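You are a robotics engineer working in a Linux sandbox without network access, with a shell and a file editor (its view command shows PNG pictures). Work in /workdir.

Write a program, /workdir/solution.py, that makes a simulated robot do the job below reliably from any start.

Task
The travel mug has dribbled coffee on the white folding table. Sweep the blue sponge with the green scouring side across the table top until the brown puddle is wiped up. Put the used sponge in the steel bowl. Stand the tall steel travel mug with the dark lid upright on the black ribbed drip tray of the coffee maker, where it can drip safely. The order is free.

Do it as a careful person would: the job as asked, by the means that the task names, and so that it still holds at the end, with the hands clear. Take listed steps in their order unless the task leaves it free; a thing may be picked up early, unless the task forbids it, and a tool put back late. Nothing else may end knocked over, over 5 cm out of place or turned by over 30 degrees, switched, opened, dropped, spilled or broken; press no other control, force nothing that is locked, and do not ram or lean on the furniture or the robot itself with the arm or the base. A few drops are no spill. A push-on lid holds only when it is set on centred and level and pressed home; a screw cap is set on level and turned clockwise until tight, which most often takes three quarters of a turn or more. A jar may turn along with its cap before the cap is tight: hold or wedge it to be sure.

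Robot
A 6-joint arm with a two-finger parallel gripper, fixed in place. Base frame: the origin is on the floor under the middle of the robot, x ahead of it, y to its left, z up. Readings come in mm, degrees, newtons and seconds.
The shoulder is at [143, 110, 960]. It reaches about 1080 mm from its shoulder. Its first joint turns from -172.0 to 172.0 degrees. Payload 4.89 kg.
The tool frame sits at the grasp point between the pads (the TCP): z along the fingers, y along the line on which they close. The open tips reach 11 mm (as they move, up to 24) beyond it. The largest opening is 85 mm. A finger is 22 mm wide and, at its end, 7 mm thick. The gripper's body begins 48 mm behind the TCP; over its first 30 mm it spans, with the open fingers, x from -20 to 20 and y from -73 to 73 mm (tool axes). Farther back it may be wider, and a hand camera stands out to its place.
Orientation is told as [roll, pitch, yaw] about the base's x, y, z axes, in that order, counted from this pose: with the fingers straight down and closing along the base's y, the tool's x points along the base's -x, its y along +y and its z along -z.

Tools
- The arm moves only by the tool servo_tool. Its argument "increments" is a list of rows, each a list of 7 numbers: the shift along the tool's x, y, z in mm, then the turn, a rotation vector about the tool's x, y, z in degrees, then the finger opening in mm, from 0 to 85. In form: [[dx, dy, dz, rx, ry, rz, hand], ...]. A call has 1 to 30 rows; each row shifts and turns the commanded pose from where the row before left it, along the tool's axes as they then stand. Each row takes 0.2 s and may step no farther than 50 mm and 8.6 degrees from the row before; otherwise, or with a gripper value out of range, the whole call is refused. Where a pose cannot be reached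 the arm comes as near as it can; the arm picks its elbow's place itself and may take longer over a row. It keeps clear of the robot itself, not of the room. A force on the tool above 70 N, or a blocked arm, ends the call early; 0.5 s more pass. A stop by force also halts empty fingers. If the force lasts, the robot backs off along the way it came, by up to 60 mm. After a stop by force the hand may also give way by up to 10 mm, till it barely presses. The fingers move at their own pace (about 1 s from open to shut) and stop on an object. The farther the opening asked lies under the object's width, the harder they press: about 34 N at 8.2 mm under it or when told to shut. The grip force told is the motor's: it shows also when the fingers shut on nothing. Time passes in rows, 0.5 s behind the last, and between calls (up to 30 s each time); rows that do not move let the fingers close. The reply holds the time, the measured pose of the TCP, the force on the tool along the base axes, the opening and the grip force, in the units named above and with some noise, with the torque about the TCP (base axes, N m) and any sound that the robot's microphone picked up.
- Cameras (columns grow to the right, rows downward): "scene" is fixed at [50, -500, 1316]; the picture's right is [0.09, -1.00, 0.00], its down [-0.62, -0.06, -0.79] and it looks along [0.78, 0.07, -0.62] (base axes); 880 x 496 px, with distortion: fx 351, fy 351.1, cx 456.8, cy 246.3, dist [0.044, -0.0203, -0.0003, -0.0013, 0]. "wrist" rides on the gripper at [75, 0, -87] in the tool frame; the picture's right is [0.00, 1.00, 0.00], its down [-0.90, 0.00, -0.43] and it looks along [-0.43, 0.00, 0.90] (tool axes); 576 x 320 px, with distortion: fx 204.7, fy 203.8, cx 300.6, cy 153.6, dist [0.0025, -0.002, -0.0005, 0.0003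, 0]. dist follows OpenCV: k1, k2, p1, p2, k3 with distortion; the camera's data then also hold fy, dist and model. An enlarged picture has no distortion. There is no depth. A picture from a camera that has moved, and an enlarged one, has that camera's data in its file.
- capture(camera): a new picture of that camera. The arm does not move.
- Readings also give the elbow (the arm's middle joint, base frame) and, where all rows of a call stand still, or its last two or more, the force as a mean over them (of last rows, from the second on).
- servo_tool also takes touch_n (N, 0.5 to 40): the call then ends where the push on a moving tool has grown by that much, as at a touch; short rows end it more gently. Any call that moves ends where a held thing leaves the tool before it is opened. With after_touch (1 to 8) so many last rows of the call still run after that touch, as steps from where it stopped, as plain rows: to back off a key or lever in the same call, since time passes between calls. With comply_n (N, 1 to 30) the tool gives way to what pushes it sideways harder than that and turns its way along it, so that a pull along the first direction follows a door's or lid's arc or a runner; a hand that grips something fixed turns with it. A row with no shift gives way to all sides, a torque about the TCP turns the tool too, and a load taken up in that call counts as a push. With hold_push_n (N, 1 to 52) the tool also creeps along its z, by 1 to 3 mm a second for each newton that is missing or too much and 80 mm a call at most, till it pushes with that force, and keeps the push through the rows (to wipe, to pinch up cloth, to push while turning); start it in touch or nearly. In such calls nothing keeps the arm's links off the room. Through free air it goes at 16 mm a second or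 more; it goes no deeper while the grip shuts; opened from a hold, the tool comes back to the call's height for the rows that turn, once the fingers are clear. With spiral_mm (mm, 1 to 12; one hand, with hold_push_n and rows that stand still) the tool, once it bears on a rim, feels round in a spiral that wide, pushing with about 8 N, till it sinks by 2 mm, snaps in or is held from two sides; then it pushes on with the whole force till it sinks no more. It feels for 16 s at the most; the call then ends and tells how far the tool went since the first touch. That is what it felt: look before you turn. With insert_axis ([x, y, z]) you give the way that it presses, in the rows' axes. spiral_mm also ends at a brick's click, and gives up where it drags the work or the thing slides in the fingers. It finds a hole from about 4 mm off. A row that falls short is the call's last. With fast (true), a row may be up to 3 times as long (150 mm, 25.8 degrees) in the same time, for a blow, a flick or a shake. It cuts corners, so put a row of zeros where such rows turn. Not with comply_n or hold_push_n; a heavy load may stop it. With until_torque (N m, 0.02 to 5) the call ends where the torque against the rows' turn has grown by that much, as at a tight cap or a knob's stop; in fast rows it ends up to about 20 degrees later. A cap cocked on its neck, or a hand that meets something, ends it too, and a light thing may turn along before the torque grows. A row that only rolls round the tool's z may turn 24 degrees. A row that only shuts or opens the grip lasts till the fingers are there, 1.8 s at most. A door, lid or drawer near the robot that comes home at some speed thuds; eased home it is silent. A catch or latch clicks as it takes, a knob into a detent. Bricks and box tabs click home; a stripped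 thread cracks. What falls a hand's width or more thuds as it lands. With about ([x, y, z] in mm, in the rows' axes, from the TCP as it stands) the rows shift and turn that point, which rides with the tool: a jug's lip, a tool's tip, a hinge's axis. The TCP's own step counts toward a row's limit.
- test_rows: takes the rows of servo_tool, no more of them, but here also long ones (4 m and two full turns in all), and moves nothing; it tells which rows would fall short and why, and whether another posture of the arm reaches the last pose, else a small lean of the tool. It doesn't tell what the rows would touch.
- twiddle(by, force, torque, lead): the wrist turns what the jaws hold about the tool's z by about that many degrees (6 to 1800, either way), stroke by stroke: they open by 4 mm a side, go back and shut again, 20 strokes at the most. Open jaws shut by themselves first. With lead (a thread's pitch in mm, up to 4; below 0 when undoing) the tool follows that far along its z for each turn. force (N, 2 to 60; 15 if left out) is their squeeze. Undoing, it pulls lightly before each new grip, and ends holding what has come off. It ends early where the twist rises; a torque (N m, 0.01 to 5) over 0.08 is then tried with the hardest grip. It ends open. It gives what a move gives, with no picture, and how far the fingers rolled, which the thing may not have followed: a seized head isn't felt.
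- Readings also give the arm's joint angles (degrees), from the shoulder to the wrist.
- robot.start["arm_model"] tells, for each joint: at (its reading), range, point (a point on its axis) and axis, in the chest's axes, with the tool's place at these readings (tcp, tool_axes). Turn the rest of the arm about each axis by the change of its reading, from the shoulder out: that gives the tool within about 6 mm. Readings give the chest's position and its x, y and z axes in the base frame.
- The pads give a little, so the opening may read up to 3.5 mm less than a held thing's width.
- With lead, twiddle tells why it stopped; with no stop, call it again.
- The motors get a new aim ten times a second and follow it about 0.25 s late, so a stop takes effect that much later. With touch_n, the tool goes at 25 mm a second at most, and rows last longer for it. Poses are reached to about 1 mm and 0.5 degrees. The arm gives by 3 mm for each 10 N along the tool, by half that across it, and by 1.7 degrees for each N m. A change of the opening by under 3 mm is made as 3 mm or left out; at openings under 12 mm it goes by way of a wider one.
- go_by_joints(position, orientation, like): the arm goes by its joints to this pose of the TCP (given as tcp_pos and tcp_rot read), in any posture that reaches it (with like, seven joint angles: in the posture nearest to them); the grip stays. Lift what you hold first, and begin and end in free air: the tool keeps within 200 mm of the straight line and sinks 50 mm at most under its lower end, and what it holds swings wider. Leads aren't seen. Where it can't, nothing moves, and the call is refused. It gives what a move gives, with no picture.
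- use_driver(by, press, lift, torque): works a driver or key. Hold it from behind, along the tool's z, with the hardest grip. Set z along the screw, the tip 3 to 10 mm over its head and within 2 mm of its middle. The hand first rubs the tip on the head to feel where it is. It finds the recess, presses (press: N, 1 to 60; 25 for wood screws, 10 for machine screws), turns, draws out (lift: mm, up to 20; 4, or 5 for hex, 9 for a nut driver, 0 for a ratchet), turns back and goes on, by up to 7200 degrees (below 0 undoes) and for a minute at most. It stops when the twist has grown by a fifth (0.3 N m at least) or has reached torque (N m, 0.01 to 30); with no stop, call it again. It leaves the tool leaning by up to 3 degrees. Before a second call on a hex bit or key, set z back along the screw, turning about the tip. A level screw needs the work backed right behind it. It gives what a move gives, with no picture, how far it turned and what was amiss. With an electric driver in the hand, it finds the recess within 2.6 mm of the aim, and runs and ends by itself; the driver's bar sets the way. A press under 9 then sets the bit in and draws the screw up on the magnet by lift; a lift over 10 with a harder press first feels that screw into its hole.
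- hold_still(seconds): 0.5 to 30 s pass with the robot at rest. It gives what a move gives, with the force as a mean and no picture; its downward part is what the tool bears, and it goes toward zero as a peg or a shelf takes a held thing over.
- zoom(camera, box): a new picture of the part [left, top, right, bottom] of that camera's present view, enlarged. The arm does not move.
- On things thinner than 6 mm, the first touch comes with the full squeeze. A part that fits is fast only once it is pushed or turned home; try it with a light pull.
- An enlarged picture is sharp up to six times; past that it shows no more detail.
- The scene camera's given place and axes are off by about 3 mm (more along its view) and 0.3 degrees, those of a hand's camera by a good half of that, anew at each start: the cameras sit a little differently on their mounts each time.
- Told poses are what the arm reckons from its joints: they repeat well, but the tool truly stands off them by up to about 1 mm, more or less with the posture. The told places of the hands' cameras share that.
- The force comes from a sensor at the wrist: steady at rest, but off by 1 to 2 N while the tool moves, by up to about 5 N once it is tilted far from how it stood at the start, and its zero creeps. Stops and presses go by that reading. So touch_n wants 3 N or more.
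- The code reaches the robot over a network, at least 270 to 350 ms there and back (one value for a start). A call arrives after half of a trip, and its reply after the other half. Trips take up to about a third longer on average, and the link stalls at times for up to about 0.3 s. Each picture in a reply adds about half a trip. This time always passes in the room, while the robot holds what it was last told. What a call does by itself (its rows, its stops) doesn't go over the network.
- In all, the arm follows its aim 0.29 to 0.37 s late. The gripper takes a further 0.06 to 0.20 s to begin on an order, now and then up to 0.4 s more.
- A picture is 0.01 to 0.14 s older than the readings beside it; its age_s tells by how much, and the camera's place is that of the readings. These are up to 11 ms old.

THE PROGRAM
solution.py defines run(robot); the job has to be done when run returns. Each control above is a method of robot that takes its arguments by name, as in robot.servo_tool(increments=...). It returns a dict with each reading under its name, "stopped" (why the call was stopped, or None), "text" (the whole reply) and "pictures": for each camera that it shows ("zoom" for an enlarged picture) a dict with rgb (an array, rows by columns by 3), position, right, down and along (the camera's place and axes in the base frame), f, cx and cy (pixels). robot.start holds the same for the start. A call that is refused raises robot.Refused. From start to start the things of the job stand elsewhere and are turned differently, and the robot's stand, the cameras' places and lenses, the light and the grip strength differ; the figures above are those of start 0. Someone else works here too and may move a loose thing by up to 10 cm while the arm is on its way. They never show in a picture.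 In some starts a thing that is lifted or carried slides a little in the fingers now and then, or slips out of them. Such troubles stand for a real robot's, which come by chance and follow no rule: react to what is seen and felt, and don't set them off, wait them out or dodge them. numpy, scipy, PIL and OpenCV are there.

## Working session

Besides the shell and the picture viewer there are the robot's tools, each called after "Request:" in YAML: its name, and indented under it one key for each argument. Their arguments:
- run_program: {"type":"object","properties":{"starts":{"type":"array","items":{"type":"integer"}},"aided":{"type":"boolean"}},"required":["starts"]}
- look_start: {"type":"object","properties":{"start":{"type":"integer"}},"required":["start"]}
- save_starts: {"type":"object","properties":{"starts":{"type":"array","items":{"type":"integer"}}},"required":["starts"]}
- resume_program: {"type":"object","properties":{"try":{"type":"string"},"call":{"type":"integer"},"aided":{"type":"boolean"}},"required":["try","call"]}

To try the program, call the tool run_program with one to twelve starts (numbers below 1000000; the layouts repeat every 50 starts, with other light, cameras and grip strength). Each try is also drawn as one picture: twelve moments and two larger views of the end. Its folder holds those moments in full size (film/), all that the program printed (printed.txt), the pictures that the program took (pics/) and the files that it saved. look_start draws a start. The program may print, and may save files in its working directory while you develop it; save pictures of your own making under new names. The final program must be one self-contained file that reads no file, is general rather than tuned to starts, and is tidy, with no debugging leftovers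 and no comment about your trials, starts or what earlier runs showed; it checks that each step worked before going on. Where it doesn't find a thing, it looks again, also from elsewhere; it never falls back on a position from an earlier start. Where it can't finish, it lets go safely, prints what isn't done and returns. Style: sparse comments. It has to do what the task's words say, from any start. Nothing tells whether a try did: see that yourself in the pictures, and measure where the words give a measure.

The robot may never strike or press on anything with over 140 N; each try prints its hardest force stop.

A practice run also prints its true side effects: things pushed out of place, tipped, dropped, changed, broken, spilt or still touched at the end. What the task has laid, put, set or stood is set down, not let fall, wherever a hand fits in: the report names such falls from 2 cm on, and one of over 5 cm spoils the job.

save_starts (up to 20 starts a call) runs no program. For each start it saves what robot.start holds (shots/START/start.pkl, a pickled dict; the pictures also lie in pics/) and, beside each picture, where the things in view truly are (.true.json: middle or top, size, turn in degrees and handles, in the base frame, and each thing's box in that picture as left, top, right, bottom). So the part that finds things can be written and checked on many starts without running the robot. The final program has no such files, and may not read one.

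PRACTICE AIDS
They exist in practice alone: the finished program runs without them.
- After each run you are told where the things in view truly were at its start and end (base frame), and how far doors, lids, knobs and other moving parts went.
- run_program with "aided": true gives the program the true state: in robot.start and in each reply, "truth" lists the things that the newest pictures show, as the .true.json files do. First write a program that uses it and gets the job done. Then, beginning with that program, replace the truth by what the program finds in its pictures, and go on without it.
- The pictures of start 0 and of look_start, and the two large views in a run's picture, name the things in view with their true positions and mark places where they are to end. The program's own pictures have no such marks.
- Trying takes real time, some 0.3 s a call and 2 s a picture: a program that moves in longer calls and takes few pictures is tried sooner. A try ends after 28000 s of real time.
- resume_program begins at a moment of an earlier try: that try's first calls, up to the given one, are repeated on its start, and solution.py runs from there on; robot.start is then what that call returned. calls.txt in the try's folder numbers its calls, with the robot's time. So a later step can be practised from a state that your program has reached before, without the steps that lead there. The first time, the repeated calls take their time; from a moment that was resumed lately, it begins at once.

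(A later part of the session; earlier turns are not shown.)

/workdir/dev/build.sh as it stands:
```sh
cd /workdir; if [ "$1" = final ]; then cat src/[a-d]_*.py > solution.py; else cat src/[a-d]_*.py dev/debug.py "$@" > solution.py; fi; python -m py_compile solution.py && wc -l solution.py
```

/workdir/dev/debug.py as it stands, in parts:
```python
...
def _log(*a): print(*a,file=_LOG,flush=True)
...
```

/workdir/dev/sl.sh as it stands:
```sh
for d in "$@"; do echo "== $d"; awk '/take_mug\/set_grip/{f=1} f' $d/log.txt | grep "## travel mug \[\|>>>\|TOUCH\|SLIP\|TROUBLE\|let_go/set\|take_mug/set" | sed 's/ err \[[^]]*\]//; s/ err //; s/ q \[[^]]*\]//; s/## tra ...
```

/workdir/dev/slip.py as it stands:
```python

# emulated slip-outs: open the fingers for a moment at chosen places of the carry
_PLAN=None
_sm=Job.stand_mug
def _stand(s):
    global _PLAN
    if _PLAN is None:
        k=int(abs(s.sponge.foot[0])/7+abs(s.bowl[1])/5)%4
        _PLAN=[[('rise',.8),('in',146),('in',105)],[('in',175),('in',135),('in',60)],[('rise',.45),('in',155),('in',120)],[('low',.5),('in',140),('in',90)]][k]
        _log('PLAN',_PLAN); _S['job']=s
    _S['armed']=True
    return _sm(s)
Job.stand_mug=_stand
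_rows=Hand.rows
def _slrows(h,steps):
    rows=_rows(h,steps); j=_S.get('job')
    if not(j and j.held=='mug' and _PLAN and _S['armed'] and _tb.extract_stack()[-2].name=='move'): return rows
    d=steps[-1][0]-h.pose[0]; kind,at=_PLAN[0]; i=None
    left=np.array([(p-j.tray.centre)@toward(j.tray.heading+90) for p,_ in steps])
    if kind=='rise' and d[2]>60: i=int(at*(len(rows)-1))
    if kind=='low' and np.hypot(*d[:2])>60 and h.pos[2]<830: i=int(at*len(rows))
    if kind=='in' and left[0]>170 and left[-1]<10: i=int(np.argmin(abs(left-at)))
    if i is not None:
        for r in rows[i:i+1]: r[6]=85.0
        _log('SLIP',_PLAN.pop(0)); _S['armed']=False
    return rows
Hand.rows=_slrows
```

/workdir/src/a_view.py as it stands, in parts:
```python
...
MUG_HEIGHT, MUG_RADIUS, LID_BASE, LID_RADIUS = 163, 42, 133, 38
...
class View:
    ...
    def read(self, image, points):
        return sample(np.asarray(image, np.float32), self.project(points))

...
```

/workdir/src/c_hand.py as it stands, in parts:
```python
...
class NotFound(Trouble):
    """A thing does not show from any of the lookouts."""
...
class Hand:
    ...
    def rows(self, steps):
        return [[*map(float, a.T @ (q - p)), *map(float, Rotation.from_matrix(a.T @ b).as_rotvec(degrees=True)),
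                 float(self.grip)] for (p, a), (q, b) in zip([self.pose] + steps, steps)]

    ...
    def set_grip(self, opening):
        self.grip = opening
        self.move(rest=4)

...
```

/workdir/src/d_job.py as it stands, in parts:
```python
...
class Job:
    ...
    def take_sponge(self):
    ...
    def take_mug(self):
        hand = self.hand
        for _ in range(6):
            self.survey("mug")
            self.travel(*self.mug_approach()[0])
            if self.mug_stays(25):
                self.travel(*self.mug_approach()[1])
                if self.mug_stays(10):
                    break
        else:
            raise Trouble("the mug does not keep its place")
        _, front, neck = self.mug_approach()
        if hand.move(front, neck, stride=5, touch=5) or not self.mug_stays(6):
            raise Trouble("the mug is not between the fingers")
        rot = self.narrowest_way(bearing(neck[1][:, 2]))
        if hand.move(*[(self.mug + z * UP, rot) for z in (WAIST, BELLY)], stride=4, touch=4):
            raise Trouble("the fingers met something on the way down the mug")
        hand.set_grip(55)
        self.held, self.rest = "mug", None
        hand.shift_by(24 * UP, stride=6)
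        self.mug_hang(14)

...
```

Request:
run_program:
  starts: [51,53,54,56]
  aided: true

```text
start 51: the program ran to its end; ended at 118 s after 64 calls; force stops 0; side effects: sponge was laid on the spill, not wiped over it; picture: runs/021_start51/film.png
truly, at the start (base frame, mm): sponge middle [303.0, -504.0, 736.0]; steel bowl middle [891.0, -317.0, 760.0], turned -125.0 degrees; travel mug middle [658.0, -559.0, 806.0], turned 135.0 degrees; coffee maker drip tray top [393.0, -760.0, 820.0], turned -135.0 degrees; coffee maker lid middle [391.0, -758.0, 1128.0], turned to -0.0 degrees (shut 0.0, open 80.0); medium cup key middle [464.0, -830.0, 1146.0], slid to -0.0 (shut 0.0, open 2.0); small cup key middle [497.0, -797.0, 1146.0], slid to -0.0 (shut 0.0, open 2.0); pod coffee maker middle [398.0, -842.0, 971.0], turned -135.0 degrees; coffee pod middle [344.0, -745.0, 750.0], turned 172.0 degrees; coffee pod middle [394.0, -695.0, 750.0], turned 135.0 degrees; coffee pod middle [293.0, -795.0, 750.0], turned -151.0 degrees; coffee pod middle [243.0, -846.0, 750.0], turned -114.0 degrees
truly, at the end (base frame, mm): sponge middle [303.0, -504.0, 736.0]; steel bowl middle [891.0, -317.0, 760.0], turned -125.0 degrees; travel mug middle [395.0, -759.0, 900.0], turned 135.0 degrees; coffee maker drip tray top [393.0, -760.0, 820.0], turned -135.0 degrees; coffee maker lid middle [391.0, -758.0, 1128.0], turned to -0.0 degrees (shut 0.0, open 80.0); travel mug lid middle [395.0, -759.0, 968.0], turned 135.0 degrees; small cup key middle [497.0, -797.0, 1146.0], slid to -0.0 (shut 0.0, open 2.0); coffee pod middle [394.0, -695.0, 750.0], turned 135.0 degrees; medium cup key middle [464.0, -830.0, 1146.0], slid to -0.0 (shut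 0.0, open 2.0); pod coffee maker middle [398.0, -842.0, 971.0], turned -135.0 degrees; silicone trivet middle [615.0, -559.0, 723.0], turned 135.0 degrees; coffee pod middle [344.0, -745.0, 750.0], turned 172.0 degrees
truly, parts that move: coffee maker lid turns from 0 (shut) to 80 (open) degrees: -0 at the start, -0 to -0 on the way, -0 at the end; medium cup key slides from 0 (shut) to 2 (open) mm: -0 at the start, -0 to -0 on the way, -0 at the end; small cup key slides from 0 (shut) to 2 (open) mm: -0 at the start, -0 to -0 on the way, -0 at the end; microwave time dial turns from 0 (shut) to 270 (open) degrees: 0 at the start, 0 to 0 on the way, 0 at the end; pod drawer slides from 0 (shut) to 240 (open) mm: 0 at the start, 0 to 0 on the way, 0 at the end
Done.

start 53: the program ran to its end; ended at 316 s after 336 calls; force stops 0; side effects: travel mug tipped; travel mug was dropped, not set down; sponge was laid on the spill, not wiped over it; picture: runs/021_start53/film.png
truly, at the start (base frame, mm): sponge middle [341.0, -352.0, 736.0]; steel bowl middle [798.0, -453.0, 760.0], turned 51.0 degrees; travel mug middle [622.0, -523.0, 806.0], turned 135.0 degrees; coffee maker drip tray top [357.0, -724.0, 820.0], turned -135.0 degrees; coffee maker lid middle [356.0, -723.0, 1128.0], turned to -0.0 degrees (shut 0.0, open 80.0); travel mug lid middle [622.0, -523.0, 874.0], turned 135.0 degrees
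truly, at the end (base frame, mm): sponge middle [341.0, -352.0, 736.0]; steel bowl middle [798.0, -453.0, 760.0], turned 51.0 degrees; travel mug middle [515.0, -679.0, 761.0], turned -132.0 degrees; coffee maker drip tray top [357.0, -724.0, 820.0], turned -135.0 degrees; coffee maker lid middle [356.0, -723.0, 1128.0], turned to -0.0 degrees (shut 0.0, open 80.0); pod coffee maker middle [363.0, -807.0, 971.0], turned -135.0 degrees; coffee pod middle [358.0, -660.0, 750.0], turned 135.0 degrees; silicone trivet middle [580.0, -523.0, 723.0], turned 135.0 degrees
truly, parts that move: coffee maker lid turns from 0 (shut) to 80 (open) degrees: -0 at the start, -0 to -0 on the way, -0 at the end; microwave time dial turns from 0 (shut) to 270 (open) degrees: 0 at the start, 0 to 0 on the way, 0 at the end; microwave start key slides from 0 (shut) to 2 (open) mm: -0 at the start, -0 to -0 on the way, -0 at the end; pod drawer slides from 0 (shut) to 240 (open) mm: 0 at the start, 0 to 0 on the way, 0 at the end
Trouble: the mug is not in the fingers
Trouble: not found: mug
Trouble: not found: mug
Trouble: not found: mug
Not done: the mug is not on the drip tray

start 54: the program ran to its end; ended at 301 s after 335 calls; force stops 0; side effects: travel mug tipped; travel mug was dropped, not set down; sponge was laid on the spill, not wiped over it; picture: runs/021_start54/film.png
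truly, at the start (base frame, mm): sponge middle [421.0, -425.0, 736.0]; steel bowl middle [778.0, -222.0, 760.0], turned 129.0 degrees; travel mug middle [622.0, -523.0, 806.0], turned 135.0 degrees; coffee maker drip tray top [357.0, -724.0, 820.0], turned -135.0 degrees; coffee maker lid middle [356.0, -723.0, 1128.0], turned to -0.0 degrees (shut 0.0, open 80.0); small cup key middle [462.0, -762.0, 1146.0], slid to -0.0 (shut 0.0, open 2.0); medium cup key middle [428.0, -795.0, 1146.0], slid to -0.0 (shut 0.0, open 2.0); pod coffee maker middle [363.0, -807.0, 971.0], turned -135.0 degrees; large cup key middle [395.0, -828.0, 1146.0], slid to -0.0 (shut 0.0, open 2.0); travel mug lid middle [622.0, -523.0, 874.0], turned 135.0 degrees; coffee maker power key middle [506.0, -795.0, 1146.0], slid to -0.0 (shut 0.0, open 2.0); coffee pod middle [308.0, -710.0, 750.0], turned 172.0 degrees; coffee pod middle [258.0, -760.0, 750.0], turned -151.0 degrees; silicone trivet middle [580.0, -523.0, 723.0], turned 135.0 degrees
truly, at the end (base frame, mm): sponge middle [421.0, -425.0, 736.0]; steel bowl middle [778.0, -222.0, 760.0], turned 129.0 degrees; travel mug middle [535.0, -657.0, 761.0], turned -128.0 degrees; coffee maker drip tray top [357.0, -724.0, 820.0], turned -135.0 degrees; coffee maker lid middle [356.0, -723.0, 1128.0], turned to -0.0 degrees (shut 0.0, open 80.0); small cup key middle [462.0, -762.0, 1146.0], slid to -0.0 (shut 0.0, open 2.0); medium cup key middle [428.0, -795.0, 1146.0], slid to -0.0 (shut 0.0, open 2.0); pod coffee maker middle [363.0, -807.0, 971.0], turned -135.0 degrees; coffee maker power key middle [506.0, -795.0, 1146.0], slid to -0.0 (shut 0.0, open 2.0); coffee pod middle [358.0, -660.0, 750.0], turned 135.0 degrees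; large cup key middle [395.0, -828.0, 1146.0], slid to -0.0 (shut 0.0, open 2.0); silicone trivet middle [580.0, -523.0, 723.0], turned 135.0 degrees
truly, parts that move: coffee maker lid turns from 0 (shut) to 80 (open) degrees: -0 at the start, -0 to -0 on the way, -0 at the end; small cup key slides from 0 (shut) to 2 (open) mm: -0 at the start, -0 to -0 on the way, -0 at the end; medium cup key slides from 0 (shut) to 2 (open) mm: -0 at the start, -0 to -0 on the way, -0 at the end; large cup key slides from 0 (shut) to 2 (open) mm: -0 at the start, -0 to -0 on the way, -0 at the end; coffee maker power key slides from 0 (shut) to 2 (open) mm: -0 at the start, -0 to -0 on the way, -0 at the end; microwave time dial turns from 0 (shut) to 270 (open) degrees: 0 at the start, 0 to 0 on the way, 0 at the end; microwave start key slides from 0 (shut) to 2 (open) mm: -0 at the start, -0 to -0 on the way, -0 at the end; pod drawer slides from 0 (shut) to 240 (open) mm: 0 at the start, 0 to 0 on the way, 0 at the end
Trouble: the mug is not in the fingers
Trouble: not found: mug
Trouble: not found: mug
Trouble: not found: mug
Not done: the mug is not on the drip tray

start 56: the program ran to its end; ended at 332 s after 187 calls; force stops 0; side effects: sponge was laid on the spill, not wiped over it; picture: runs/021_start56/film.png
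truly, at the start (base frame, mm): sponge middle [300.0, -475.0, 736.0]; steel bowl middle [787.0, -254.0, 760.0], turned 122.0 degrees; travel mug middle [622.0, -523.0, 806.0], turned 135.0 degrees; coffee maker drip tray top [357.0, -724.0, 820.0], turned -135.0 degrees; coffee maker lid middle [356.0, -723.0, 1128.0], turned to -0.0 degrees (shut 0.0, open 80.0); pod coffee maker middle [363.0, -807.0, 971.0], turned -135.0 degrees; coffee pod middle [308.0, -710.0, 750.0], turned 172.0 degrees; coffee pod middle [258.0, -760.0, 750.0], turned -151.0 degrees; coffee pod middle [358.0, -660.0, 750.0], turned 135.0 degrees; coffee pod middle [208.0, -810.0, 750.0], turned -114.0 degrees; coffee maker water tank middle [343.0, -913.0, 932.0], turned -135.0 degrees; pod drawer middle [343.0, -795.0, 735.0], slid to 0.0 (shut 0.0, open 240.0); pod drawer stand middle [371.0, -824.0, 759.0], turned -135.0 degrees; can of dog food chicken middle [189.0, -1035.0, 970.0], turned -113.0 degrees
truly, at the end (base frame, mm): sponge middle [282.0, -478.0, 736.0]; steel bowl middle [787.0, -254.0, 760.0], turned 122.0 degrees; travel mug middle [357.0, -723.0, 900.0], turned 135.0 degrees; coffee maker drip tray top [357.0, -725.0, 820.0], turned -135.0 degrees; travel mug lid middle [357.0, -723.0, 968.0], turned 135.0 degrees; coffee maker lid middle [355.0, -723.0, 1128.0], turned to -0.0 degrees (shut 0.0, open 80.0); small cup key middle [462.0, -762.0, 1146.0], slid to -0.0 (shut 0.0, open 2.0); coffee pod middle [358.0, -660.0, 750.0], turned 135.0 degrees; pod coffee maker middle [363.0, -807.0, 971.0], turned -135.0 degrees; medium cup key middle [428.0, -795.0, 1146.0], slid to -0.0 (shut 0.0, open 2.0); silicone trivet middle [585.0, -523.0, 723.0], turned 133.0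 degrees; coffee pod middle [308.0, -710.0, 750.0], turned 172.0 degrees
truly, parts that move: coffee maker lid turns from 0 (shut) to 80 (open) degrees: -0 at the start, -0 to -0 on the way, -0 at the end; pod drawer slides from 0 (shut) to 240 (open) mm: 0 at the start, 0 to 0 on the way, 0 at the end; microwave time dial turns from 0 (shut) to 270 (open) degrees: 0 at the start, 0 to 0 on the way, 0 at the end; microwave start key slides from 0 (shut) to 2 (open) mm: -0 at the start, -0 to -0 on the way, -0 at the end; small cup key slides from 0 (shut) to 2 (open) mm: -0 at the start, -0 to -0 on the way, -0 at the end; medium cup key slides from 0 (shut) to 2 (open) mm: -0 at the start, -0 to -0 on the way, -0 at the end
Trouble: the mug met something on the way in
Trouble: the fingers met something on the way down the mug
Trouble: stopped in row 14: the held thing left the tool; the commanded pose is now the measured one
Done.
```

```bash
cd /workdir; N=8 sh dev/sl.sh runs/021_start53 runs/021_start51; N=30 sh dev/sl.sh runs/021_start56; grep -h "narrowest_way/set_grip" runs/021_start56/log.txt | sed 's/.*gap//' | awk '{printf "%s ", $1}'; echo; grep -n -B3 "## sponge" runs/021_start56/log.txt | sed 's/ err \[[^]]*\]//; s/  */ /g' | cut -c1-150 | tail -12
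```

```text
== runs/021_start53
 take_mug/set_grip 0 [ 621 -522 778] F [ 3 1 -2] gap 81 20 
 m [ 623 -523 830] rel [27 -0 -1] 0
 m [ 430 -529 830] rel [27 -0 -1] 0
SLIP ('rise', 0)
 m [ 515 -679 761] rel [-110 46 176] 91
>>> the mug is not in the fingers
 let_go/set_grip 0 [ 429 -529 887] F [ 2 2 -2] gap 85 0 
>>> not found: mug
== runs/021_start51
 take_mug/set_grip 0 [ 657 -558 779] F [-1 -2 2] gap 81 28 
 m [ 657 -559 826] rel [22 0 -1] 2
 m [ 468 -564 826] rel [22 0 -2 ] 2
SLIP ('rise', 0)
 m [ 468 -564 916] rel [22 0 -1] 2
 m [ 415 -702 917] rel [22 0 -1] 2
 m [ 393 -757 917] rel [22 0 -1] 2
 m [ 394 -757 901] rel [22 -0 -1] 2
== runs/021_start56
 take_mug/set_grip 0 [ 622 -523 779] F [-0 -2 2 ] gap 81 27 
 m [ 623 -524 830] rel [26 0 -1] 0
 m [ 433 -530 829] rel [26 0 -2 ] 0
 m [ 433 -530 913] rel [26 0 -1] 0
SLIP ('in', 175)
 m [ 439 -561 805] rel [-81 -3 25 ] 8
 _stand/stand_mug 1 [ 424 -550 887] F [-0 -2 1] gap 70 28 TOUCH 
 m [ 448 -548 805] rel [-81 -0 30] 6
>>> the mug met something on the way in
 m [ 450 -546 804] rel [-80 -0 30] 6
 put_down/shift_by 1 [ 433 -529 887 ] F [-1 -1 1] gap 68 27 TOUCH 
 m [ 443 -539 800] rel [-85 1 20] 0
 let_go/set_grip 0 [ 434 -529 887 ] F [-0 -2 1] gap 85 0 
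 stand_mug/take_mug 2 [ 444 -537 775] F [ 0 -1 4 ] gap 85 0 TOUCH 
>>> the fingers met something on the way down the mug
 let_go/set_grip 0 [ 444 -537 775] F [ 0 -1 3] gap 85 0 
 take_mug/set_grip 0 [ 444 -539 773] F [-1 -1 1] gap 82 27 
 m [ 444 -539 824] rel [26 0 -2] 0
 m [ 432 -533 824] rel [26 -0 -2] 1
 m [ 431 -532 913] rel [26 0 -2] 1
 m [ 433 -533 913] rel [26 0 -2] 0
SLIP ('in', 135)
 m [ 412 -583 807] rel [-79 -11 1] 11
 _stand/stand_mug 1 [ 408 -595 886] F [-0 -1 1] gap 78 28 TROUBLE stopped in row 14: the held thing left the t
>>> stopped in row 14: the held thing left the tool; the commanded pose is now the measured one
 m [ 436 -521 806] rel [-79 -10 1] 11
 put_down/shift_by 1 [ 432 -533 885] F [-0 -2 1] gap 78 27 TOUCH 
 m [ 434 -516 805] rel [-80 -13 -3] 8
 let_go/set_grip 0 [ 432 -532 885] F [-0 -2 1] gap 85 0 
 m [ 438 -505 800] rel [-119 -23 7] 0
76.0 85.1 78.8 85.1 78.8 85.1 78.5 85.1 76.0 85.1 79.2 85.1 78.5 85.1 76.0 85.1 79.2 85.1 77.5 85.1 79.2 85.1 77.1 85.1 
1: ## sponge [ 300. -475. 736.] rel [-138.8 119.5 311.2] 
--
102- move take_mug/narrowest_way 1 [ 443.8 -539.3 822.5] q [-66 37 0 119 61 -91 0] F [-1.1 -1.8 1.8] gap 85.1 0.1 t 147.9 
103- move narrowest_way/set_grip 0 [ 443.7 -539.2 822.5] err q [-66 37 0 119 61 -91 0] F [-0.8 -1.4 1.7] gap 79.2 22.8 t 150.2 
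104- move narrowest_way/set_grip 0 [ 443.7 -539.2 822.5] err q [-66 37 0 119 61 -91 0] F [-1. -1.9 2. ] gap 85.1 0.1 t 152.4 
105: ## sponge [ 301. -474. 744.] rel [ -47. 52.9 -143.6] 
--
107->>> Trouble: the fingers met something on the way down the mug
108- move persist/recover 0 [ 444.4 -537.7 775.4] err q [-79 43 0 118 63 -55 -4] F [ 0.6 -1.5 3.9] gap 85.1 0.0 t 158.5 
109- move let_go/set_grip 0 [ 444.4 -537.7 775.4] err q [-79 43 0 118 63 -55 -4] F [ 0.7 -1.5 3.9] gap 85.1 0.2 t 160.3 
110: ## sponge [ 282. -478. 736.] rel [-55. 68.3 -54.1] 
```

```bash
cd /workdir; python - <<'E'
p='src/d_job.py'; s=open(p).read()
a="        hand.set_grip(55)\n"; assert a in s
s=s.replace(a,"        # No narrower than the lid, which the fingers would flick away if the mug slipped.\n        hand.set_grip(2 * LID_RADIUS + 2)\n")
open(p,'w').write(s)
p='dev/slip.py'; s=open(p).read()
a=s.index("        _PLAN=[[("); b=s.index("        _log('PLAN'")
s=s[:a]+"""        rng=np.random.default_rng(int(abs(s.sponge.foot[0])/7+abs(s.bowl[1])/5))
        P=[('rise',.4),('rise',.7),('rise',1),('in',182),('in',170),('in',160),('in',150),('in',140)]
        _PLAN=[P[i] for i in list(rng.permutation(5)[:3])+list(5+rng.permutation(3)[:2])]
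"""+s[b:]
s=s.replace("for r in rows[i:i+1]: r[6]=85.0","for r in rows[i:i+2]: r[6]=85.0").replace("i=int(at*(len(rows)-1))","i=int(at*(len(rows)-3))")
s+='''
_sv=Job.survey
def _survey(s,*w):
    if 'job' in _S and 'mug' in w and s.mug is None: _S['job'].quit=1; raise NotFound('hook: toppled?')
    return _sv(s,*w)
Job.survey=_survey
'''
open(p,'w').write(s)
E
cat > dev/mugonly.py <<'E'

def _w(s):
    if not s.held: s.take_sponge()
Job.wipe=_w
E
sh dev/build.sh dev/mugonly.py dev/slip.py
```

```text
1059 solution.py
```

Request:
run_program:
  starts: [51,53,54,56]
  aided: true

```text
start 51: the program crashed; ended at 65 s after 37 calls; force stops 0; side effects: sponge was laid on the spill, not wiped over it; picture: runs/022_start51/film.png
truly, at the start (base frame, mm): sponge middle [303.0, -504.0, 736.0]; steel bowl middle [891.0, -317.0, 760.0], turned -125.0 degrees; travel mug middle [658.0, -559.0, 806.0], turned 135.0 degrees; coffee maker drip tray top [393.0, -760.0, 820.0], turned -135.0 degrees; coffee maker lid middle [391.0, -758.0, 1128.0], turned to -0.0 degrees (shut 0.0, open 80.0); medium cup key middle [464.0, -830.0, 1146.0], slid to -0.0 (shut 0.0, open 2.0); small cup key middle [497.0, -797.0, 1146.0], slid to -0.0 (shut 0.0, open 2.0); pod coffee maker middle [398.0, -842.0, 971.0], turned -135.0 degrees; coffee pod middle [344.0, -745.0, 750.0], turned 172.0 degrees; coffee pod middle [394.0, -695.0, 750.0], turned 135.0 degrees; coffee pod middle [293.0, -795.0, 750.0], turned -151.0 degrees; coffee pod middle [243.0, -846.0, 750.0], turned -114.0 degrees
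truly, at the end (base frame, mm): sponge middle [894.0, -320.0, 755.0]; steel bowl middle [891.0, -317.0, 760.0], turned -125.0 degrees; travel mug middle [658.0, -559.0, 806.0], turned 135.0 degrees; coffee maker drip tray top [393.0, -760.0, 820.0], turned -135.0 degrees; microwave start key middle [883.0, -58.0, 812.0], slid to -0.0 (shut 0.0, open 2.0); microwave time dial middle [898.0, -37.0, 892.0], turned to 0.0 degrees (shut 0.0, open 270.0); microwave stop key middle [920.0, -22.0, 812.0], slid to -0.0 (shut 0.0, open 2.0); microwave middle [1173.0, -31.0, 866.0], turned -135.0 degrees; travel mug lid middle [658.0, -559.0, 874.0], turned 135.0 degrees; silicone trivet middle [615.0, -559.0, 723.0], turned 135.0 degrees
truly, parts that move: coffee maker lid turns from 0 (shut) to 80 (open) degrees: -0 at the start, -0 to -0 on the way, -0 at the end; medium cup key slides from 0 (shut) to 2 (open) mm: -0 at the start, -0 to -0 on the way, -0 at the end; small cup key slides from 0 (shut) to 2 (open) mm: -0 at the start, -0 to -0 on the way, -0 at the end; microwave time dial turns from 0 (shut) to 270 (open) degrees: 0 at the start, 0 to 0 on the way, 0 at the end; pod drawer slides from 0 (shut) to 240 (open) mm: 0 at the start, 0 to 0 on the way, 0 at the end; microwave start key slides from 0 (shut) to 2 (open) mm: -0 at the start, -0 to -0 on the way, -0 at the end; microwave stop key slides from 0 (shut) to 2 (open) mm: -0 at the start, -0 to -0 on the way, -0 at the end
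Traceback (most recent call last):
  File "solution.py", line 958, in run
    undone = [text for step, keep, text in steps if not job.persist(step, keep)]
                                                        ~~~~~~~~~~~^^^^^^^^^^^^
  File "solution.py", line 938, in persist
    step()
    ~~~~^^
  File "solution.py", line 1032, in _stand
    k=int(abs(s.sponge.foot[0])/7+abs(s.bowl[1])/5)%4
              ^^^^^^^^^^^^^
AttributeError: 'NoneType' object has no attribute 'foot'

start 53: the program crashed; ended at 65 s after 37 calls; force stops 0; side effects: sponge was laid on the spill, not wiped over it; picture: runs/022_start53/film.png
truly, at the start (base frame, mm): sponge middle [341.0, -352.0, 736.0]; steel bowl middle [798.0, -453.0, 760.0], turned 51.0 degrees; travel mug middle [622.0, -523.0, 806.0], turned 135.0 degrees; coffee maker drip tray top [357.0, -724.0, 820.0], turned -135.0 degrees; coffee maker lid middle [356.0, -723.0, 1128.0], turned to -0.0 degrees (shut 0.0, open 80.0); travel mug lid middle [622.0, -523.0, 874.0], turned 135.0 degrees
truly, at the end (base frame, mm): sponge middle [800.0, -457.0, 755.0]; steel bowl middle [798.0, -453.0, 760.0], turned 51.0 degrees; travel mug middle [622.0, -523.0, 806.0], turned 135.0 degrees; coffee maker drip tray top [357.0, -724.0, 820.0], turned -135.0 degrees; travel mug lid middle [622.0, -523.0, 874.0], turned 135.0 degrees; silicone trivet middle [580.0, -523.0, 723.0], turned 135.0 degrees; microwave start key middle [848.0, -23.0, 812.0], slid to -0.0 (shut 0.0, open 2.0); microwave stop key middle [884.0, 14.0, 812.0], slid to -0.0 (shut 0.0, open 2.0)
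truly, parts that move: coffee maker lid turns from 0 (shut) to 80 (open) degrees: -0 at the start, -0 to -0 on the way, -0 at the end; microwave time dial turns from 0 (shut) to 270 (open) degrees: 0 at the start, 0 to 0 on the way, 0 at the end; microwave start key slides from 0 (shut) to 2 (open) mm: -0 at the start, -0 to -0 on the way, -0 at the end; pod drawer slides from 0 (shut) to 240 (open) mm: 0 at the start, 0 to 0 on the way, 0 at the end; microwave stop key slides from 0 (shut) to 2 (open) mm: -0 at the start, -0 to -0 on the way, -0 at the end
Traceback (most recent call last):
  File "solution.py", line 958, in run
    undone = [text for step, keep, text in steps if not job.persist(step, keep)]
                                                        ~~~~~~~~~~~^^^^^^^^^^^^
  File "solution.py", line 938, in persist
    step()
    ~~~~^^
  File "solution.py", line 1032, in _stand
    k=int(abs(s.sponge.foot[0])/7+abs(s.bowl[1])/5)%4
              ^^^^^^^^^^^^^
AttributeError: 'NoneType' object has no attribute 'foot'

start 54: the program crashed; ended at 67 s after 38 calls; force stops 0; side effects: sponge was laid on the spill, not wiped over it; picture: runs/022_start54/film.png
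truly, at the start (base frame, mm): sponge middle [421.0, -425.0, 736.0]; steel bowl middle [778.0, -222.0, 760.0], turned 129.0 degrees; travel mug middle [622.0, -523.0, 806.0], turned 135.0 degrees; coffee maker drip tray top [357.0, -724.0, 820.0], turned -135.0 degrees; coffee maker lid middle [356.0, -723.0, 1128.0], turned to -0.0 degrees (shut 0.0, open 80.0); small cup key middle [462.0, -762.0, 1146.0], slid to -0.0 (shut 0.0, open 2.0); medium cup key middle [428.0, -795.0, 1146.0], slid to -0.0 (shut 0.0, open 2.0); pod coffee maker middle [363.0, -807.0, 971.0], turned -135.0 degrees; large cup key middle [395.0, -828.0, 1146.0], slid to -0.0 (shut 0.0, open 2.0); travel mug lid middle [622.0, -523.0, 874.0], turned 135.0 degrees; coffee maker power key middle [506.0, -795.0, 1146.0], slid to -0.0 (shut 0.0, open 2.0); coffee pod middle [308.0, -710.0, 750.0], turned 172.0 degrees; coffee pod middle [258.0, -760.0, 750.0], turned -151.0 degrees; silicone trivet middle [580.0, -523.0, 723.0], turned 135.0 degrees
truly, at the end (base frame, mm): sponge middle [779.0, -223.0, 755.0]; steel bowl middle [778.0, -222.0, 760.0], turned 129.0 degrees; travel mug middle [622.0, -523.0, 806.0], turned 135.0 degrees; coffee maker drip tray top [357.0, -724.0, 820.0], turned -135.0 degrees; microwave start key middle [848.0, -23.0, 812.0], slid to -0.0 (shut 0.0, open 2.0); microwave time dial middle [863.0, -1.0, 892.0], turned to 0.0 degrees (shut 0.0, open 270.0); microwave stop key middle [884.0, 14.0, 812.0], slid to -0.0 (shut 0.0, open 2.0); cookbook middle [1025.0, -120.0, 1022.0], turned 136.0 degrees; cookbook middle [1018.0, -113.0, 1046.0], turned 132.0 degrees; travel mug lid middle [622.0, -523.0, 874.0], turned 135.0 degrees; microwave middle [1138.0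, 4.0, 866.0], turned -135.0 degrees; silicone trivet middle [580.0, -523.0, 723.0], turned 135.0 degrees
truly, parts that move: coffee maker lid turns from 0 (shut) to 80 (open) degrees: -0 at the start, -0 to -0 on the way, -0 at the end; small cup key slides from 0 (shut) to 2 (open) mm: -0 at the start, -0 to -0 on the way, -0 at the end; medium cup key slides from 0 (shut) to 2 (open) mm: -0 at the start, -0 to -0 on the way, -0 at the end; large cup key slides from 0 (shut) to 2 (open) mm: -0 at the start, -0 to -0 on the way, -0 at the end; coffee maker power key slides from 0 (shut) to 2 (open) mm: -0 at the start, -0 to -0 on the way, -0 at the end; microwave time dial turns from 0 (shut) to 270 (open) degrees: 0 at the start, 0 to 0 on the way, 0 at the end; microwave start key slides from 0 (shut) to 2 (open) mm: -0 at the start, -0 to -0 on the way, -0 at the end; pod drawer slides from 0 (shut) to 240 (open) mm: 0 at the start, 0 to 0 on the way, 0 at the end
Traceback (most recent call last):
  File "solution.py", line 958, in run
    undone = [text for step, keep, text in steps if not job.persist(step, keep)]
                                                        ~~~~~~~~~~~^^^^^^^^^^^^
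  File "solution.py", line 938, in persist
    step()
    ~~~~^^
  File "solution.py", line 1032, in _stand
    k=int(abs(s.sponge.foot[0])/7+abs(s.bowl[1])/5)%4
              ^^^^^^^^^^^^^
AttributeError: 'NoneType' object has no attribute 'foot'

start 56: the program crashed; ended at 67 s after 37 calls; force stops 0; side effects: sponge was laid on the spill, not wiped over it; picture: runs/022_start56/film.png
truly, at the start (base frame, mm): sponge middle [300.0, -475.0, 736.0]; steel bowl middle [787.0, -254.0, 760.0], turned 122.0 degrees; travel mug middle [622.0, -523.0, 806.0], turned 135.0 degrees; coffee maker drip tray top [357.0, -724.0, 820.0], turned -135.0 degrees; coffee maker lid middle [356.0, -723.0, 1128.0], turned to -0.0 degrees (shut 0.0, open 80.0); pod coffee maker middle [363.0, -807.0, 971.0], turned -135.0 degrees; coffee pod middle [308.0, -710.0, 750.0], turned 172.0 degrees; coffee pod middle [258.0, -760.0, 750.0], turned -151.0 degrees; coffee pod middle [358.0, -660.0, 750.0], turned 135.0 degrees; coffee pod middle [208.0, -810.0, 750.0], turned -114.0 degrees; coffee maker water tank middle [343.0, -913.0, 932.0], turned -135.0 degrees; pod drawer middle [343.0, -795.0, 735.0], slid to 0.0 (shut 0.0, open 240.0); pod drawer stand middle [371.0, -824.0, 759.0], turned -135.0 degrees; can of dog food chicken middle [189.0, -1035.0, 970.0], turned -113.0 degrees
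truly, at the end (base frame, mm): sponge middle [790.0, -257.0, 755.0]; steel bowl middle [787.0, -254.0, 760.0], turned 122.0 degrees; travel mug middle [622.0, -523.0, 806.0], turned 135.0 degrees; coffee maker drip tray top [357.0, -724.0, 820.0], turned -135.0 degrees; microwave start key middle [848.0, -23.0, 812.0], slid to -0.0 (shut 0.0, open 2.0); microwave time dial middle [863.0, -1.0, 892.0], turned to 0.0 degrees (shut 0.0, open 270.0); microwave stop key middle [884.0, 14.0, 812.0], slid to -0.0 (shut 0.0, open 2.0); cookbook middle [1025.0, -120.0, 1022.0], turned 136.0 degrees; cookbook middle [1018.0, -113.0, 1046.0], turned 132.0 degrees; travel mug lid middle [622.0, -523.0, 874.0], turned 135.0 degrees; microwave middle [1138.0, 4.0, 866.0], turned -135.0 degrees; silicone trivet middle [580.0, -523.0, 723.0], turned 135.0 degrees
truly, parts that move: coffee maker lid turns from 0 (shut) to 80 (open) degrees: -0 at the start, -0 to -0 on the way, -0 at the end; pod drawer slides from 0 (shut) to 240 (open) mm: 0 at the start, 0 to 0 on the way, 0 at the end; microwave time dial turns from 0 (shut) to 270 (open) degrees: 0 at the start, 0 to 0 on the way, 0 at the end; microwave start key slides from 0 (shut) to 2 (open) mm: -0 at the start, -0 to -0 on the way, -0 at the end; microwave stop key slides from 0 (shut) to 2 (open) mm: -0 at the start, -0 to -0 on the way, -0 at the end
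Traceback (most recent call last):
  File "solution.py", line 958, in run
    undone = [text for step, keep, text in steps if not job.persist(step, keep)]
                                                        ~~~~~~~~~~~^^^^^^^^^^^^
  File "solution.py", line 938, in persist
    step()
    ~~~~^^
  File "solution.py", line 1032, in _stand
    k=int(abs(s.sponge.foot[0])/7+abs(s.bowl[1])/5)%4
              ^^^^^^^^^^^^^
AttributeError: 'NoneType' object has no attribute 'foot'
```

```bash
cd /workdir; sed -i '/k=int(abs(s.sponge/d; s/int(abs(s.sponge.foot\[0\])\/7+abs(s.bowl\[1\])\/5)/int(abs(s.bowl[0])\/7+abs(s.bowl[1])\/5)/' dev/slip.py; sed -n 1,16p dev/slip.py | cut -c1-120; sh dev/build.sh dev/mugonly.py dev/slip.py
```

```text
# emulated slip-outs: open the fingers for a moment at chosen places of the carry
_PLAN=None
_sm=Job.stand_mug
def _stand(s):
    global _PLAN
    if _PLAN is None:
        rng=np.random.default_rng(int(abs(s.bowl[0])/7+abs(s.bowl[1])/5))
        P=[('rise',.4),('rise',.7),('rise',1),('in',182),('in',170),('in',160),('in',150),('in',140)]
        _PLAN=[P[i] for i in list(rng.permutation(5)[:3])+list(5+rng.permutation(3)[:2])]
        _log('PLAN',_PLAN); _S['job']=s
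    _S['armed']=True
    return _sm(s)
Job.stand_mug=_stand
_rows=Hand.rows
def _slrows(h,steps):
1058 solution.py
```

Request:
run_program:
  starts: [51,53,54,56]
  aided: true

```text
start 51: the program ran to its end; ended at 187 s after 107 calls; force stops 0; side effects: travel mug tipped; travel mug was dropped, not set down; sponge was laid on the spill, not wiped over it; picture: runs/023_start51/film.png
truly, at the start (base frame, mm): sponge middle [303.0, -504.0, 736.0]; steel bowl middle [891.0, -317.0, 760.0], turned -125.0 degrees; travel mug middle [658.0, -559.0, 806.0], turned 135.0 degrees; coffee maker drip tray top [393.0, -760.0, 820.0], turned -135.0 degrees; coffee maker lid middle [391.0, -758.0, 1128.0], turned to -0.0 degrees (shut 0.0, open 80.0); medium cup key middle [464.0, -830.0, 1146.0], slid to -0.0 (shut 0.0, open 2.0); small cup key middle [497.0, -797.0, 1146.0], slid to -0.0 (shut 0.0, open 2.0); pod coffee maker middle [398.0, -842.0, 971.0], turned -135.0 degrees; coffee pod middle [344.0, -745.0, 750.0], turned 172.0 degrees; coffee pod middle [394.0, -695.0, 750.0], turned 135.0 degrees; coffee pod middle [293.0, -795.0, 750.0], turned -151.0 degrees; coffee pod middle [243.0, -846.0, 750.0], turned -114.0 degrees
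truly, at the end (base frame, mm): sponge middle [894.0, -319.0, 755.0]; steel bowl middle [891.0, -317.0, 760.0], turned -125.0 degrees; travel mug middle [542.0, -702.0, 761.0], turned -132.0 degrees; coffee maker drip tray top [393.0, -760.0, 820.0], turned -135.0 degrees; coffee maker lid middle [391.0, -758.0, 1128.0], turned to -0.0 degrees (shut 0.0, open 80.0); coffee pod middle [394.0, -695.0, 750.0], turned 135.0 degrees; small cup key middle [497.0, -797.0, 1146.0], slid to -0.0 (shut 0.0, open 2.0); silicone trivet middle [615.0, -559.0, 723.0], turned 135.0 degrees; medium cup key middle [464.0, -830.0, 1146.0], slid to -0.0 (shut 0.0, open 2.0); pod coffee maker middle [398.0, -842.0, 971.0], turned -135.0 degrees; coffee pod middle [344.0, -745.0, 750.0], turned 172.0 degrees
truly, parts that move: coffee maker lid turns from 0 (shut) to 80 (open) degrees: -0 at the start, -0 to -0 on the way, -0 at the end; medium cup key slides from 0 (shut) to 2 (open) mm: -0 at the start, -0 to -0 on the way, -0 at the end; small cup key slides from 0 (shut) to 2 (open) mm: -0 at the start, -0 to -0 on the way, -0 at the end; microwave time dial turns from 0 (shut) to 270 (open) degrees: 0 at the start, 0 to 0 on the way, 0 at the end; pod drawer slides from 0 (shut) to 240 (open) mm: 0 at the start, 0 to 0 on the way, 0 at the end; microwave start key slides from 0 (shut) to 2 (open) mm: -0 at the start, -0 to -0 on the way, -0 at the end; microwave stop key slides from 0 (shut) to 2 (open) mm: -0 at the start, -0 to -0 on the way, -0 at the end
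Trouble: the mug is not in the fingers
Trouble: hook: toppled?
Trouble: hook: toppled?
Trouble: hook: toppled?
Not done: the mug is not on the drip tray

start 53: the program ran to its end; ended at 282 s after 164 calls; force stops 0; side effects: travel mug tipped; sponge was laid on the spill, not wiped over it; picture: runs/023_start53/film.png
truly, at the start (base frame, mm): sponge middle [341.0, -352.0, 736.0]; steel bowl middle [798.0, -453.0, 760.0], turned 51.0 degrees; travel mug middle [622.0, -523.0, 806.0], turned 135.0 degrees; coffee maker drip tray top [357.0, -724.0, 820.0], turned -135.0 degrees; coffee maker lid middle [356.0, -723.0, 1128.0], turned to -0.0 degrees (shut 0.0, open 80.0); travel mug lid middle [622.0, -523.0, 874.0], turned 135.0 degrees
truly, at the end (base frame, mm): sponge middle [800.0, -458.0, 755.0]; steel bowl middle [798.0, -453.0, 760.0], turned 51.0 degrees; travel mug middle [529.0, -665.0, 761.0], turned 38.0 degrees; coffee maker drip tray top [357.0, -724.0, 820.0], turned -135.0 degrees; coffee pod middle [358.0, -660.0, 750.0], turned 135.0 degrees; coffee maker lid middle [356.0, -723.0, 1128.0], turned to -0.0 degrees (shut 0.0, open 80.0); coffee pod middle [308.0, -710.0, 750.0], turned 172.0 degrees; silicone trivet middle [580.0, -523.0, 723.0], turned 135.0 degrees; coffee pod middle [258.0, -760.0, 750.0], turned -151.0 degrees; pod coffee maker middle [363.0, -807.0, 971.0], turned -135.0 degrees
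truly, parts that move: coffee maker lid turns from 0 (shut) to 80 (open) degrees: -0 at the start, -0 to -0 on the way, -0 at the end; microwave time dial turns from 0 (shut) to 270 (open) degrees: 0 at the start, 0 to 0 on the way, 0 at the end; microwave start key slides from 0 (shut) to 2 (open) mm: -0 at the start, -0 to -0 on the way, -0 at the end; pod drawer slides from 0 (shut) to 240 (open) mm: 0 at the start, 0 to 0 on the way, 0 at the end; microwave stop key slides from 0 (shut) to 2 (open) mm: -0 at the start, -0 to -0 on the way, -0 at the end
Trouble: the mug met something on the way in
Trouble: the mug is not in the fingers
Trouble: hook: toppled?
Trouble: the arm fell short of a pose
Trouble: the arm fell short of a pose
Trouble: the arm fell short of a pose
Trouble: the arm fell short of a pose
Trouble: the arm fell short of a pose
Trouble: the arm fell short of a pose
Trouble: the arm fell short of a pose
Trouble: the arm fell short of a pose
Trouble: the arm fell short of a pose
Trouble: the arm fell short of a pose
Trouble: the arm fell short of a pose
Not done: the mug is not on the drip tray; the hand is not clear

start 54: the program ran to its end; ended at 521 s after 301 calls; force stops 0; side effects: travel mug was dropped, not set down; sponge was laid on the spill, not wiped over it; picture: runs/023_start54/film.png
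truly, at the start (base frame, mm): sponge middle [421.0, -425.0, 736.0]; steel bowl middle [778.0, -222.0, 760.0], turned 129.0 degrees; travel mug middle [622.0, -523.0, 806.0], turned 135.0 degrees; coffee maker drip tray top [357.0, -724.0, 820.0], turned -135.0 degrees; coffee maker lid middle [356.0, -723.0, 1128.0], turned to -0.0 degrees (shut 0.0, open 80.0); small cup key middle [462.0, -762.0, 1146.0], slid to -0.0 (shut 0.0, open 2.0); medium cup key middle [428.0, -795.0, 1146.0], slid to -0.0 (shut 0.0, open 2.0); pod coffee maker middle [363.0, -807.0, 971.0], turned -135.0 degrees; large cup key middle [395.0, -828.0, 1146.0], slid to -0.0 (shut 0.0, open 2.0); travel mug lid middle [622.0, -523.0, 874.0], turned 135.0 degrees; coffee maker power key middle [506.0, -795.0, 1146.0], slid to -0.0 (shut 0.0, open 2.0); coffee pod middle [308.0, -710.0, 750.0], turned 172.0 degrees; coffee pod middle [258.0, -760.0, 750.0], turned -151.0 degrees; silicone trivet middle [580.0, -523.0, 723.0], turned 135.0 degrees
truly, at the end (base frame, mm): sponge middle [780.0, -223.0, 755.0]; steel bowl middle [778.0, -222.0, 760.0], turned 129.0 degrees; travel mug middle [358.0, -722.0, 900.0], turned 102.0 degrees; coffee maker drip tray top [357.0, -724.0, 820.0], turned -135.0 degrees; travel mug lid middle [358.0, -722.0, 968.0], turned 102.0 degrees; coffee maker lid middle [356.0, -723.0, 1128.0], turned to -0.0 degrees (shut 0.0, open 80.0); small cup key middle [462.0, -762.0, 1146.0], slid to -0.0 (shut 0.0, open 2.0); coffee pod middle [358.0, -660.0, 750.0], turned 135.0 degrees; medium cup key middle [428.0, -795.0, 1146.0], slid to -0.0 (shut 0.0, open 2.0); pod coffee maker middle [363.0, -807.0, 971.0], turned -135.0 degrees; coffee maker power key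 middle [506.0, -795.0, 1146.0], slid to -0.0 (shut 0.0, open 2.0); silicone trivet middle [580.0, -523.0, 723.0], turned 135.0 degrees; large cup key middle [395.0, -828.0, 1146.0], slid to -0.0 (shut 0.0, open 2.0); coffee pod middle [308.0, -710.0, 750.0], turned 172.0 degrees
truly, parts that move: coffee maker lid turns from 0 (shut) to 80 (open) degrees: -0 at the start, -0 to -0 on the way, -0 at the end; small cup key slides from 0 (shut) to 2 (open) mm: -0 at the start, -0 to -0 on the way, -0 at the end; medium cup key slides from 0 (shut) to 2 (open) mm: -0 at the start, -0 to -0 on the way, -0 at the end; large cup key slides from 0 (shut) to 2 (open) mm: -0 at the start, -0 to -0 on the way, -0 at the end; coffee maker power key slides from 0 (shut) to 2 (open) mm: -0 at the start, -0 to -0 on the way, -0 at the end; microwave time dial turns from 0 (shut) to 270 (open) degrees: 0 at the start, 0 to 0 on the way, 0 at the end; microwave start key slides from 0 (shut) to 2 (open) mm: -0 at the start, -0 to -0 on the way, -0 at the end; pod drawer slides from 0 (shut) to 240 (open) mm: 0 at the start, 0 to 0 on the way, 0 at the end
Trouble: the mug is not in the fingers
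Trouble: the mug met something on the way in
Trouble: the mug is not in the fingers
Trouble: the mug met something on the way in
Trouble: the mug met something on the way in
Done.

start 56: the program ran to its end; ended at 553 s after 307 calls; force stops 0; side effects: travel mug was dropped, not set down; sponge was laid on the spill, not wiped over it; picture: runs/023_start56/film.png
truly, at the start (base frame, mm): sponge middle [300.0, -475.0, 736.0]; steel bowl middle [787.0, -254.0, 760.0], turned 122.0 degrees; travel mug middle [622.0, -523.0, 806.0], turned 135.0 degrees; coffee maker drip tray top [357.0, -724.0, 820.0], turned -135.0 degrees; coffee maker lid middle [356.0, -723.0, 1128.0], turned to -0.0 degrees (shut 0.0, open 80.0); pod coffee maker middle [363.0, -807.0, 971.0], turned -135.0 degrees; coffee pod middle [308.0, -710.0, 750.0], turned 172.0 degrees; coffee pod middle [258.0, -760.0, 750.0], turned -151.0 degrees; coffee pod middle [358.0, -660.0, 750.0], turned 135.0 degrees; coffee pod middle [208.0, -810.0, 750.0], turned -114.0 degrees; coffee maker water tank middle [343.0, -913.0, 932.0], turned -135.0 degrees; pod drawer middle [343.0, -795.0, 735.0], slid to 0.0 (shut 0.0, open 240.0); pod drawer stand middle [371.0, -824.0, 759.0], turned -135.0 degrees; can of dog food chicken middle [189.0, -1035.0, 970.0], turned -113.0 degrees
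truly, at the end (base frame, mm): sponge middle [790.0, -257.0, 756.0]; steel bowl middle [787.0, -254.0, 760.0], turned 122.0 degrees; travel mug middle [360.0, -725.0, 900.0], turned -152.0 degrees; coffee maker drip tray top [357.0, -724.0, 820.0], turned -135.0 degrees; coffee maker lid middle [356.0, -723.0, 1128.0], turned to -0.0 degrees (shut 0.0, open 80.0); travel mug lid middle [360.0, -725.0, 968.0], turned -152.0 degrees; small cup key middle [462.0, -762.0, 1146.0], slid to -0.0 (shut 0.0, open 2.0); coffee pod middle [358.0, -660.0, 750.0], turned 135.0 degrees; pod coffee maker middle [363.0, -807.0, 971.0], turned -135.0 degrees; medium cup key middle [428.0, -795.0, 1146.0], slid to -0.0 (shut 0.0, open 2.0); silicone trivet middle [580.0, -523.0, 723.0], turned 135.0 degrees; coffee pod middle [308.0, -710.0, 750.0], turned 172.0 degrees
truly, parts that move: coffee maker lid turns from 0 (shut) to 80 (open) degrees: -0 at the start, -0 to -0 on the way, -0 at the end; pod drawer slides from 0 (shut) to 240 (open) mm: 0 at the start, 0 to 0 on the way, 0 at the end; microwave time dial turns from 0 (shut) to 270 (open) degrees: 0 at the start, 0 to 0 on the way, 0 at the end; microwave start key slides from 0 (shut) to 2 (open) mm: -0 at the start, -0 to -0 on the way, -0 at the end; microwave stop key slides from 0 (shut) to 2 (open) mm: -0 at the start, -0 to -0 on the way, -0 at the end; small cup key slides from 0 (shut) to 2 (open) mm: -0 at the start, -0 to -0 on the way, -0 at the end; medium cup key slides from 0 (shut) to 2 (open) mm: -0 at the start, -0 to -0 on the way, -0 at the end
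Trouble: the mug met something on the way in
Trouble: the mug is not in the fingers
Trouble: the mug met something on the way in
Trouble: the mug met something on the way in
Trouble: the mug met something on the way in
Done.
```

```bash
cd /workdir; for s in 51 53 54 56; do echo == $s; grep -A4 "^SLIP" runs/023_start$s/log.txt | grep "SLIP\|travel mug \[" | sed 's/## travel mug/m/; s/\([0-9]\)\.[0-9]*/\1/g; s/  */ /g' | tr '\n' ';' | sed 's/SLIP/\nSLIP/g' | cut -c1-150; echo; done; grep -A12 "hook: toppled" runs/023_start53/log.txt | sed 's/  */ /g' | cut -c1-210 | head -8; grep -B7 "hook: toppled" runs/023_start53/log.txt | sed 's/  */ /g' | cut -c1-210
```

```text
== 51

SLIP ('rise', 0); m [ 543 -702 761] rel [-113 41 159] 92;

== 53

SLIP ('in', 170); m [ 406 -580 801] rel [-89 -4 4 ] 2; m [ 433 -534 800] rel [-88 1 16] 0;
SLIP ('rise', 1); m [ 529 -665 761] rel [-116 24 178] 91;

== 54

SLIP ('rise', 0); m [ 427 -527 800] rel [-86 0 3] 0;
SLIP ('in', 182); m [ 405 -577 801] rel [-87 -2 -2] 1; m [ 434 -530 800] rel [-86 0 10] 0;
SLIP ('rise', 0); m [ 420 -514 804] rel [-83 -2 -12 ] 7;
SLIP ('in', 150); m [ 408 -581 802] rel [-84 -5 2 ] 3; m [ 434 -537 800] rel [-84 1 15] 0;
SLIP ('in', 140); m [ 409 -582 801] rel [-86 -3 4] 2; m [ 435 -535 800] rel [-85 0 16] 0;

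== 56

SLIP ('in', 182); m [ 411 -584 802] rel [-84 -3 3 ] 2; m [ 430 -550 806] rel [-78 14 17] 11;
SLIP ('rise', 1); m [ 432 -530 800] rel [-86 0 8] 0;
SLIP ('in', 170); m [ 421 -555 800] rel [-87 2 8] 0; m [ 432 -535 800] rel [-87 2 11] 0;
SLIP ('in', 140); m [ 414 -580 800] rel [-87 1 9] 0; m [ 440 -539 800] rel [-86 2 20] 1;
SLIP ('in', 150); m [ 406 -578 801] rel [-88 -2 -1] 1; m [ 422 -550 809] rel [-78 22 15] 19;

>>> Trouble: hook: toppled?
 move persist/recover 0 [ 322.5 -422.9 949.4] err q [-96 2 0 128 3 -46 -27] F [ 3.2 1.5 -2.4] gap 85.2 0.0 t 234.4 
 move let_go/set_grip 0 [ 322.5 -422.9 949.4] err q [-96 2 0 128 3 -46 -27] F [ 2.9 1. -2.3] gap 85.2 0.0 t 236.2 
 move let_go/shift_by 1 [ 286.9 -386.5 972.9] err [ 28.1 -27.8 -19.2] q [-106 -6 0 132 -7 -38 -38] F [ 2.8 1.3 -2.2] gap 85.2 0.1 t 238.1 TROUBLE the arm fell short of a pose
>>> Trouble: the arm fell short of a pose
 move persist/recover 0 [ 286.9 -386.6 972.9] err q [-106 -6 0 132 -7 -38 -38] F [ 2.7 1.8 -2.7] gap 85.2 0.0 t 239.5 
 move let_go/set_grip 0 [ 286.9 -386.6 972.9] err q [-106 -6 0 132 -7 -38 -38] F [ 2.7 1.2 -2.2] gap 85.2 0.0 t 241.3 
 move let_go/shift_by 1 [ 286.9 -386.6 972.9] err [ 63.7 -64.3 -42.7] q [-106 -6 0 132 -7 -38 -38] F [ 2.8 1.2 -2.4] gap 85.2 0.0 t 242.5 TROUBLE the arm fell short of a pose
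 look 22 sight_trayZ [2.85, 1.23, -3.07] 85.2
 find_tray [array([ 360.7, -729.7, 818. ]), -45.04] [0.74, 0.74, 0.66] 1.0 s
 roomiest mug_approach 10.4 z [ 54. -84. -9.] x -57
 move take_mug/travel 1 [ 322.5 -423. 949.4] err [ 0.4 -0.4 -0.6] q [-96 2 0 128 4 -46 -27] F [ 3.1 1.4 -2.7] gap 85.2 0.1 t 230.3 
 look 23 mug_stays [3.03, 1.09, -2.52] 85.2
 find_standing mug_outline None [0.14, 0.12, 0.09, 0.06] 0.4 s
 find_standing mug_outline None [-0.1, -0.19] 0.2 s
>>> Trouble: hook: toppled?
```

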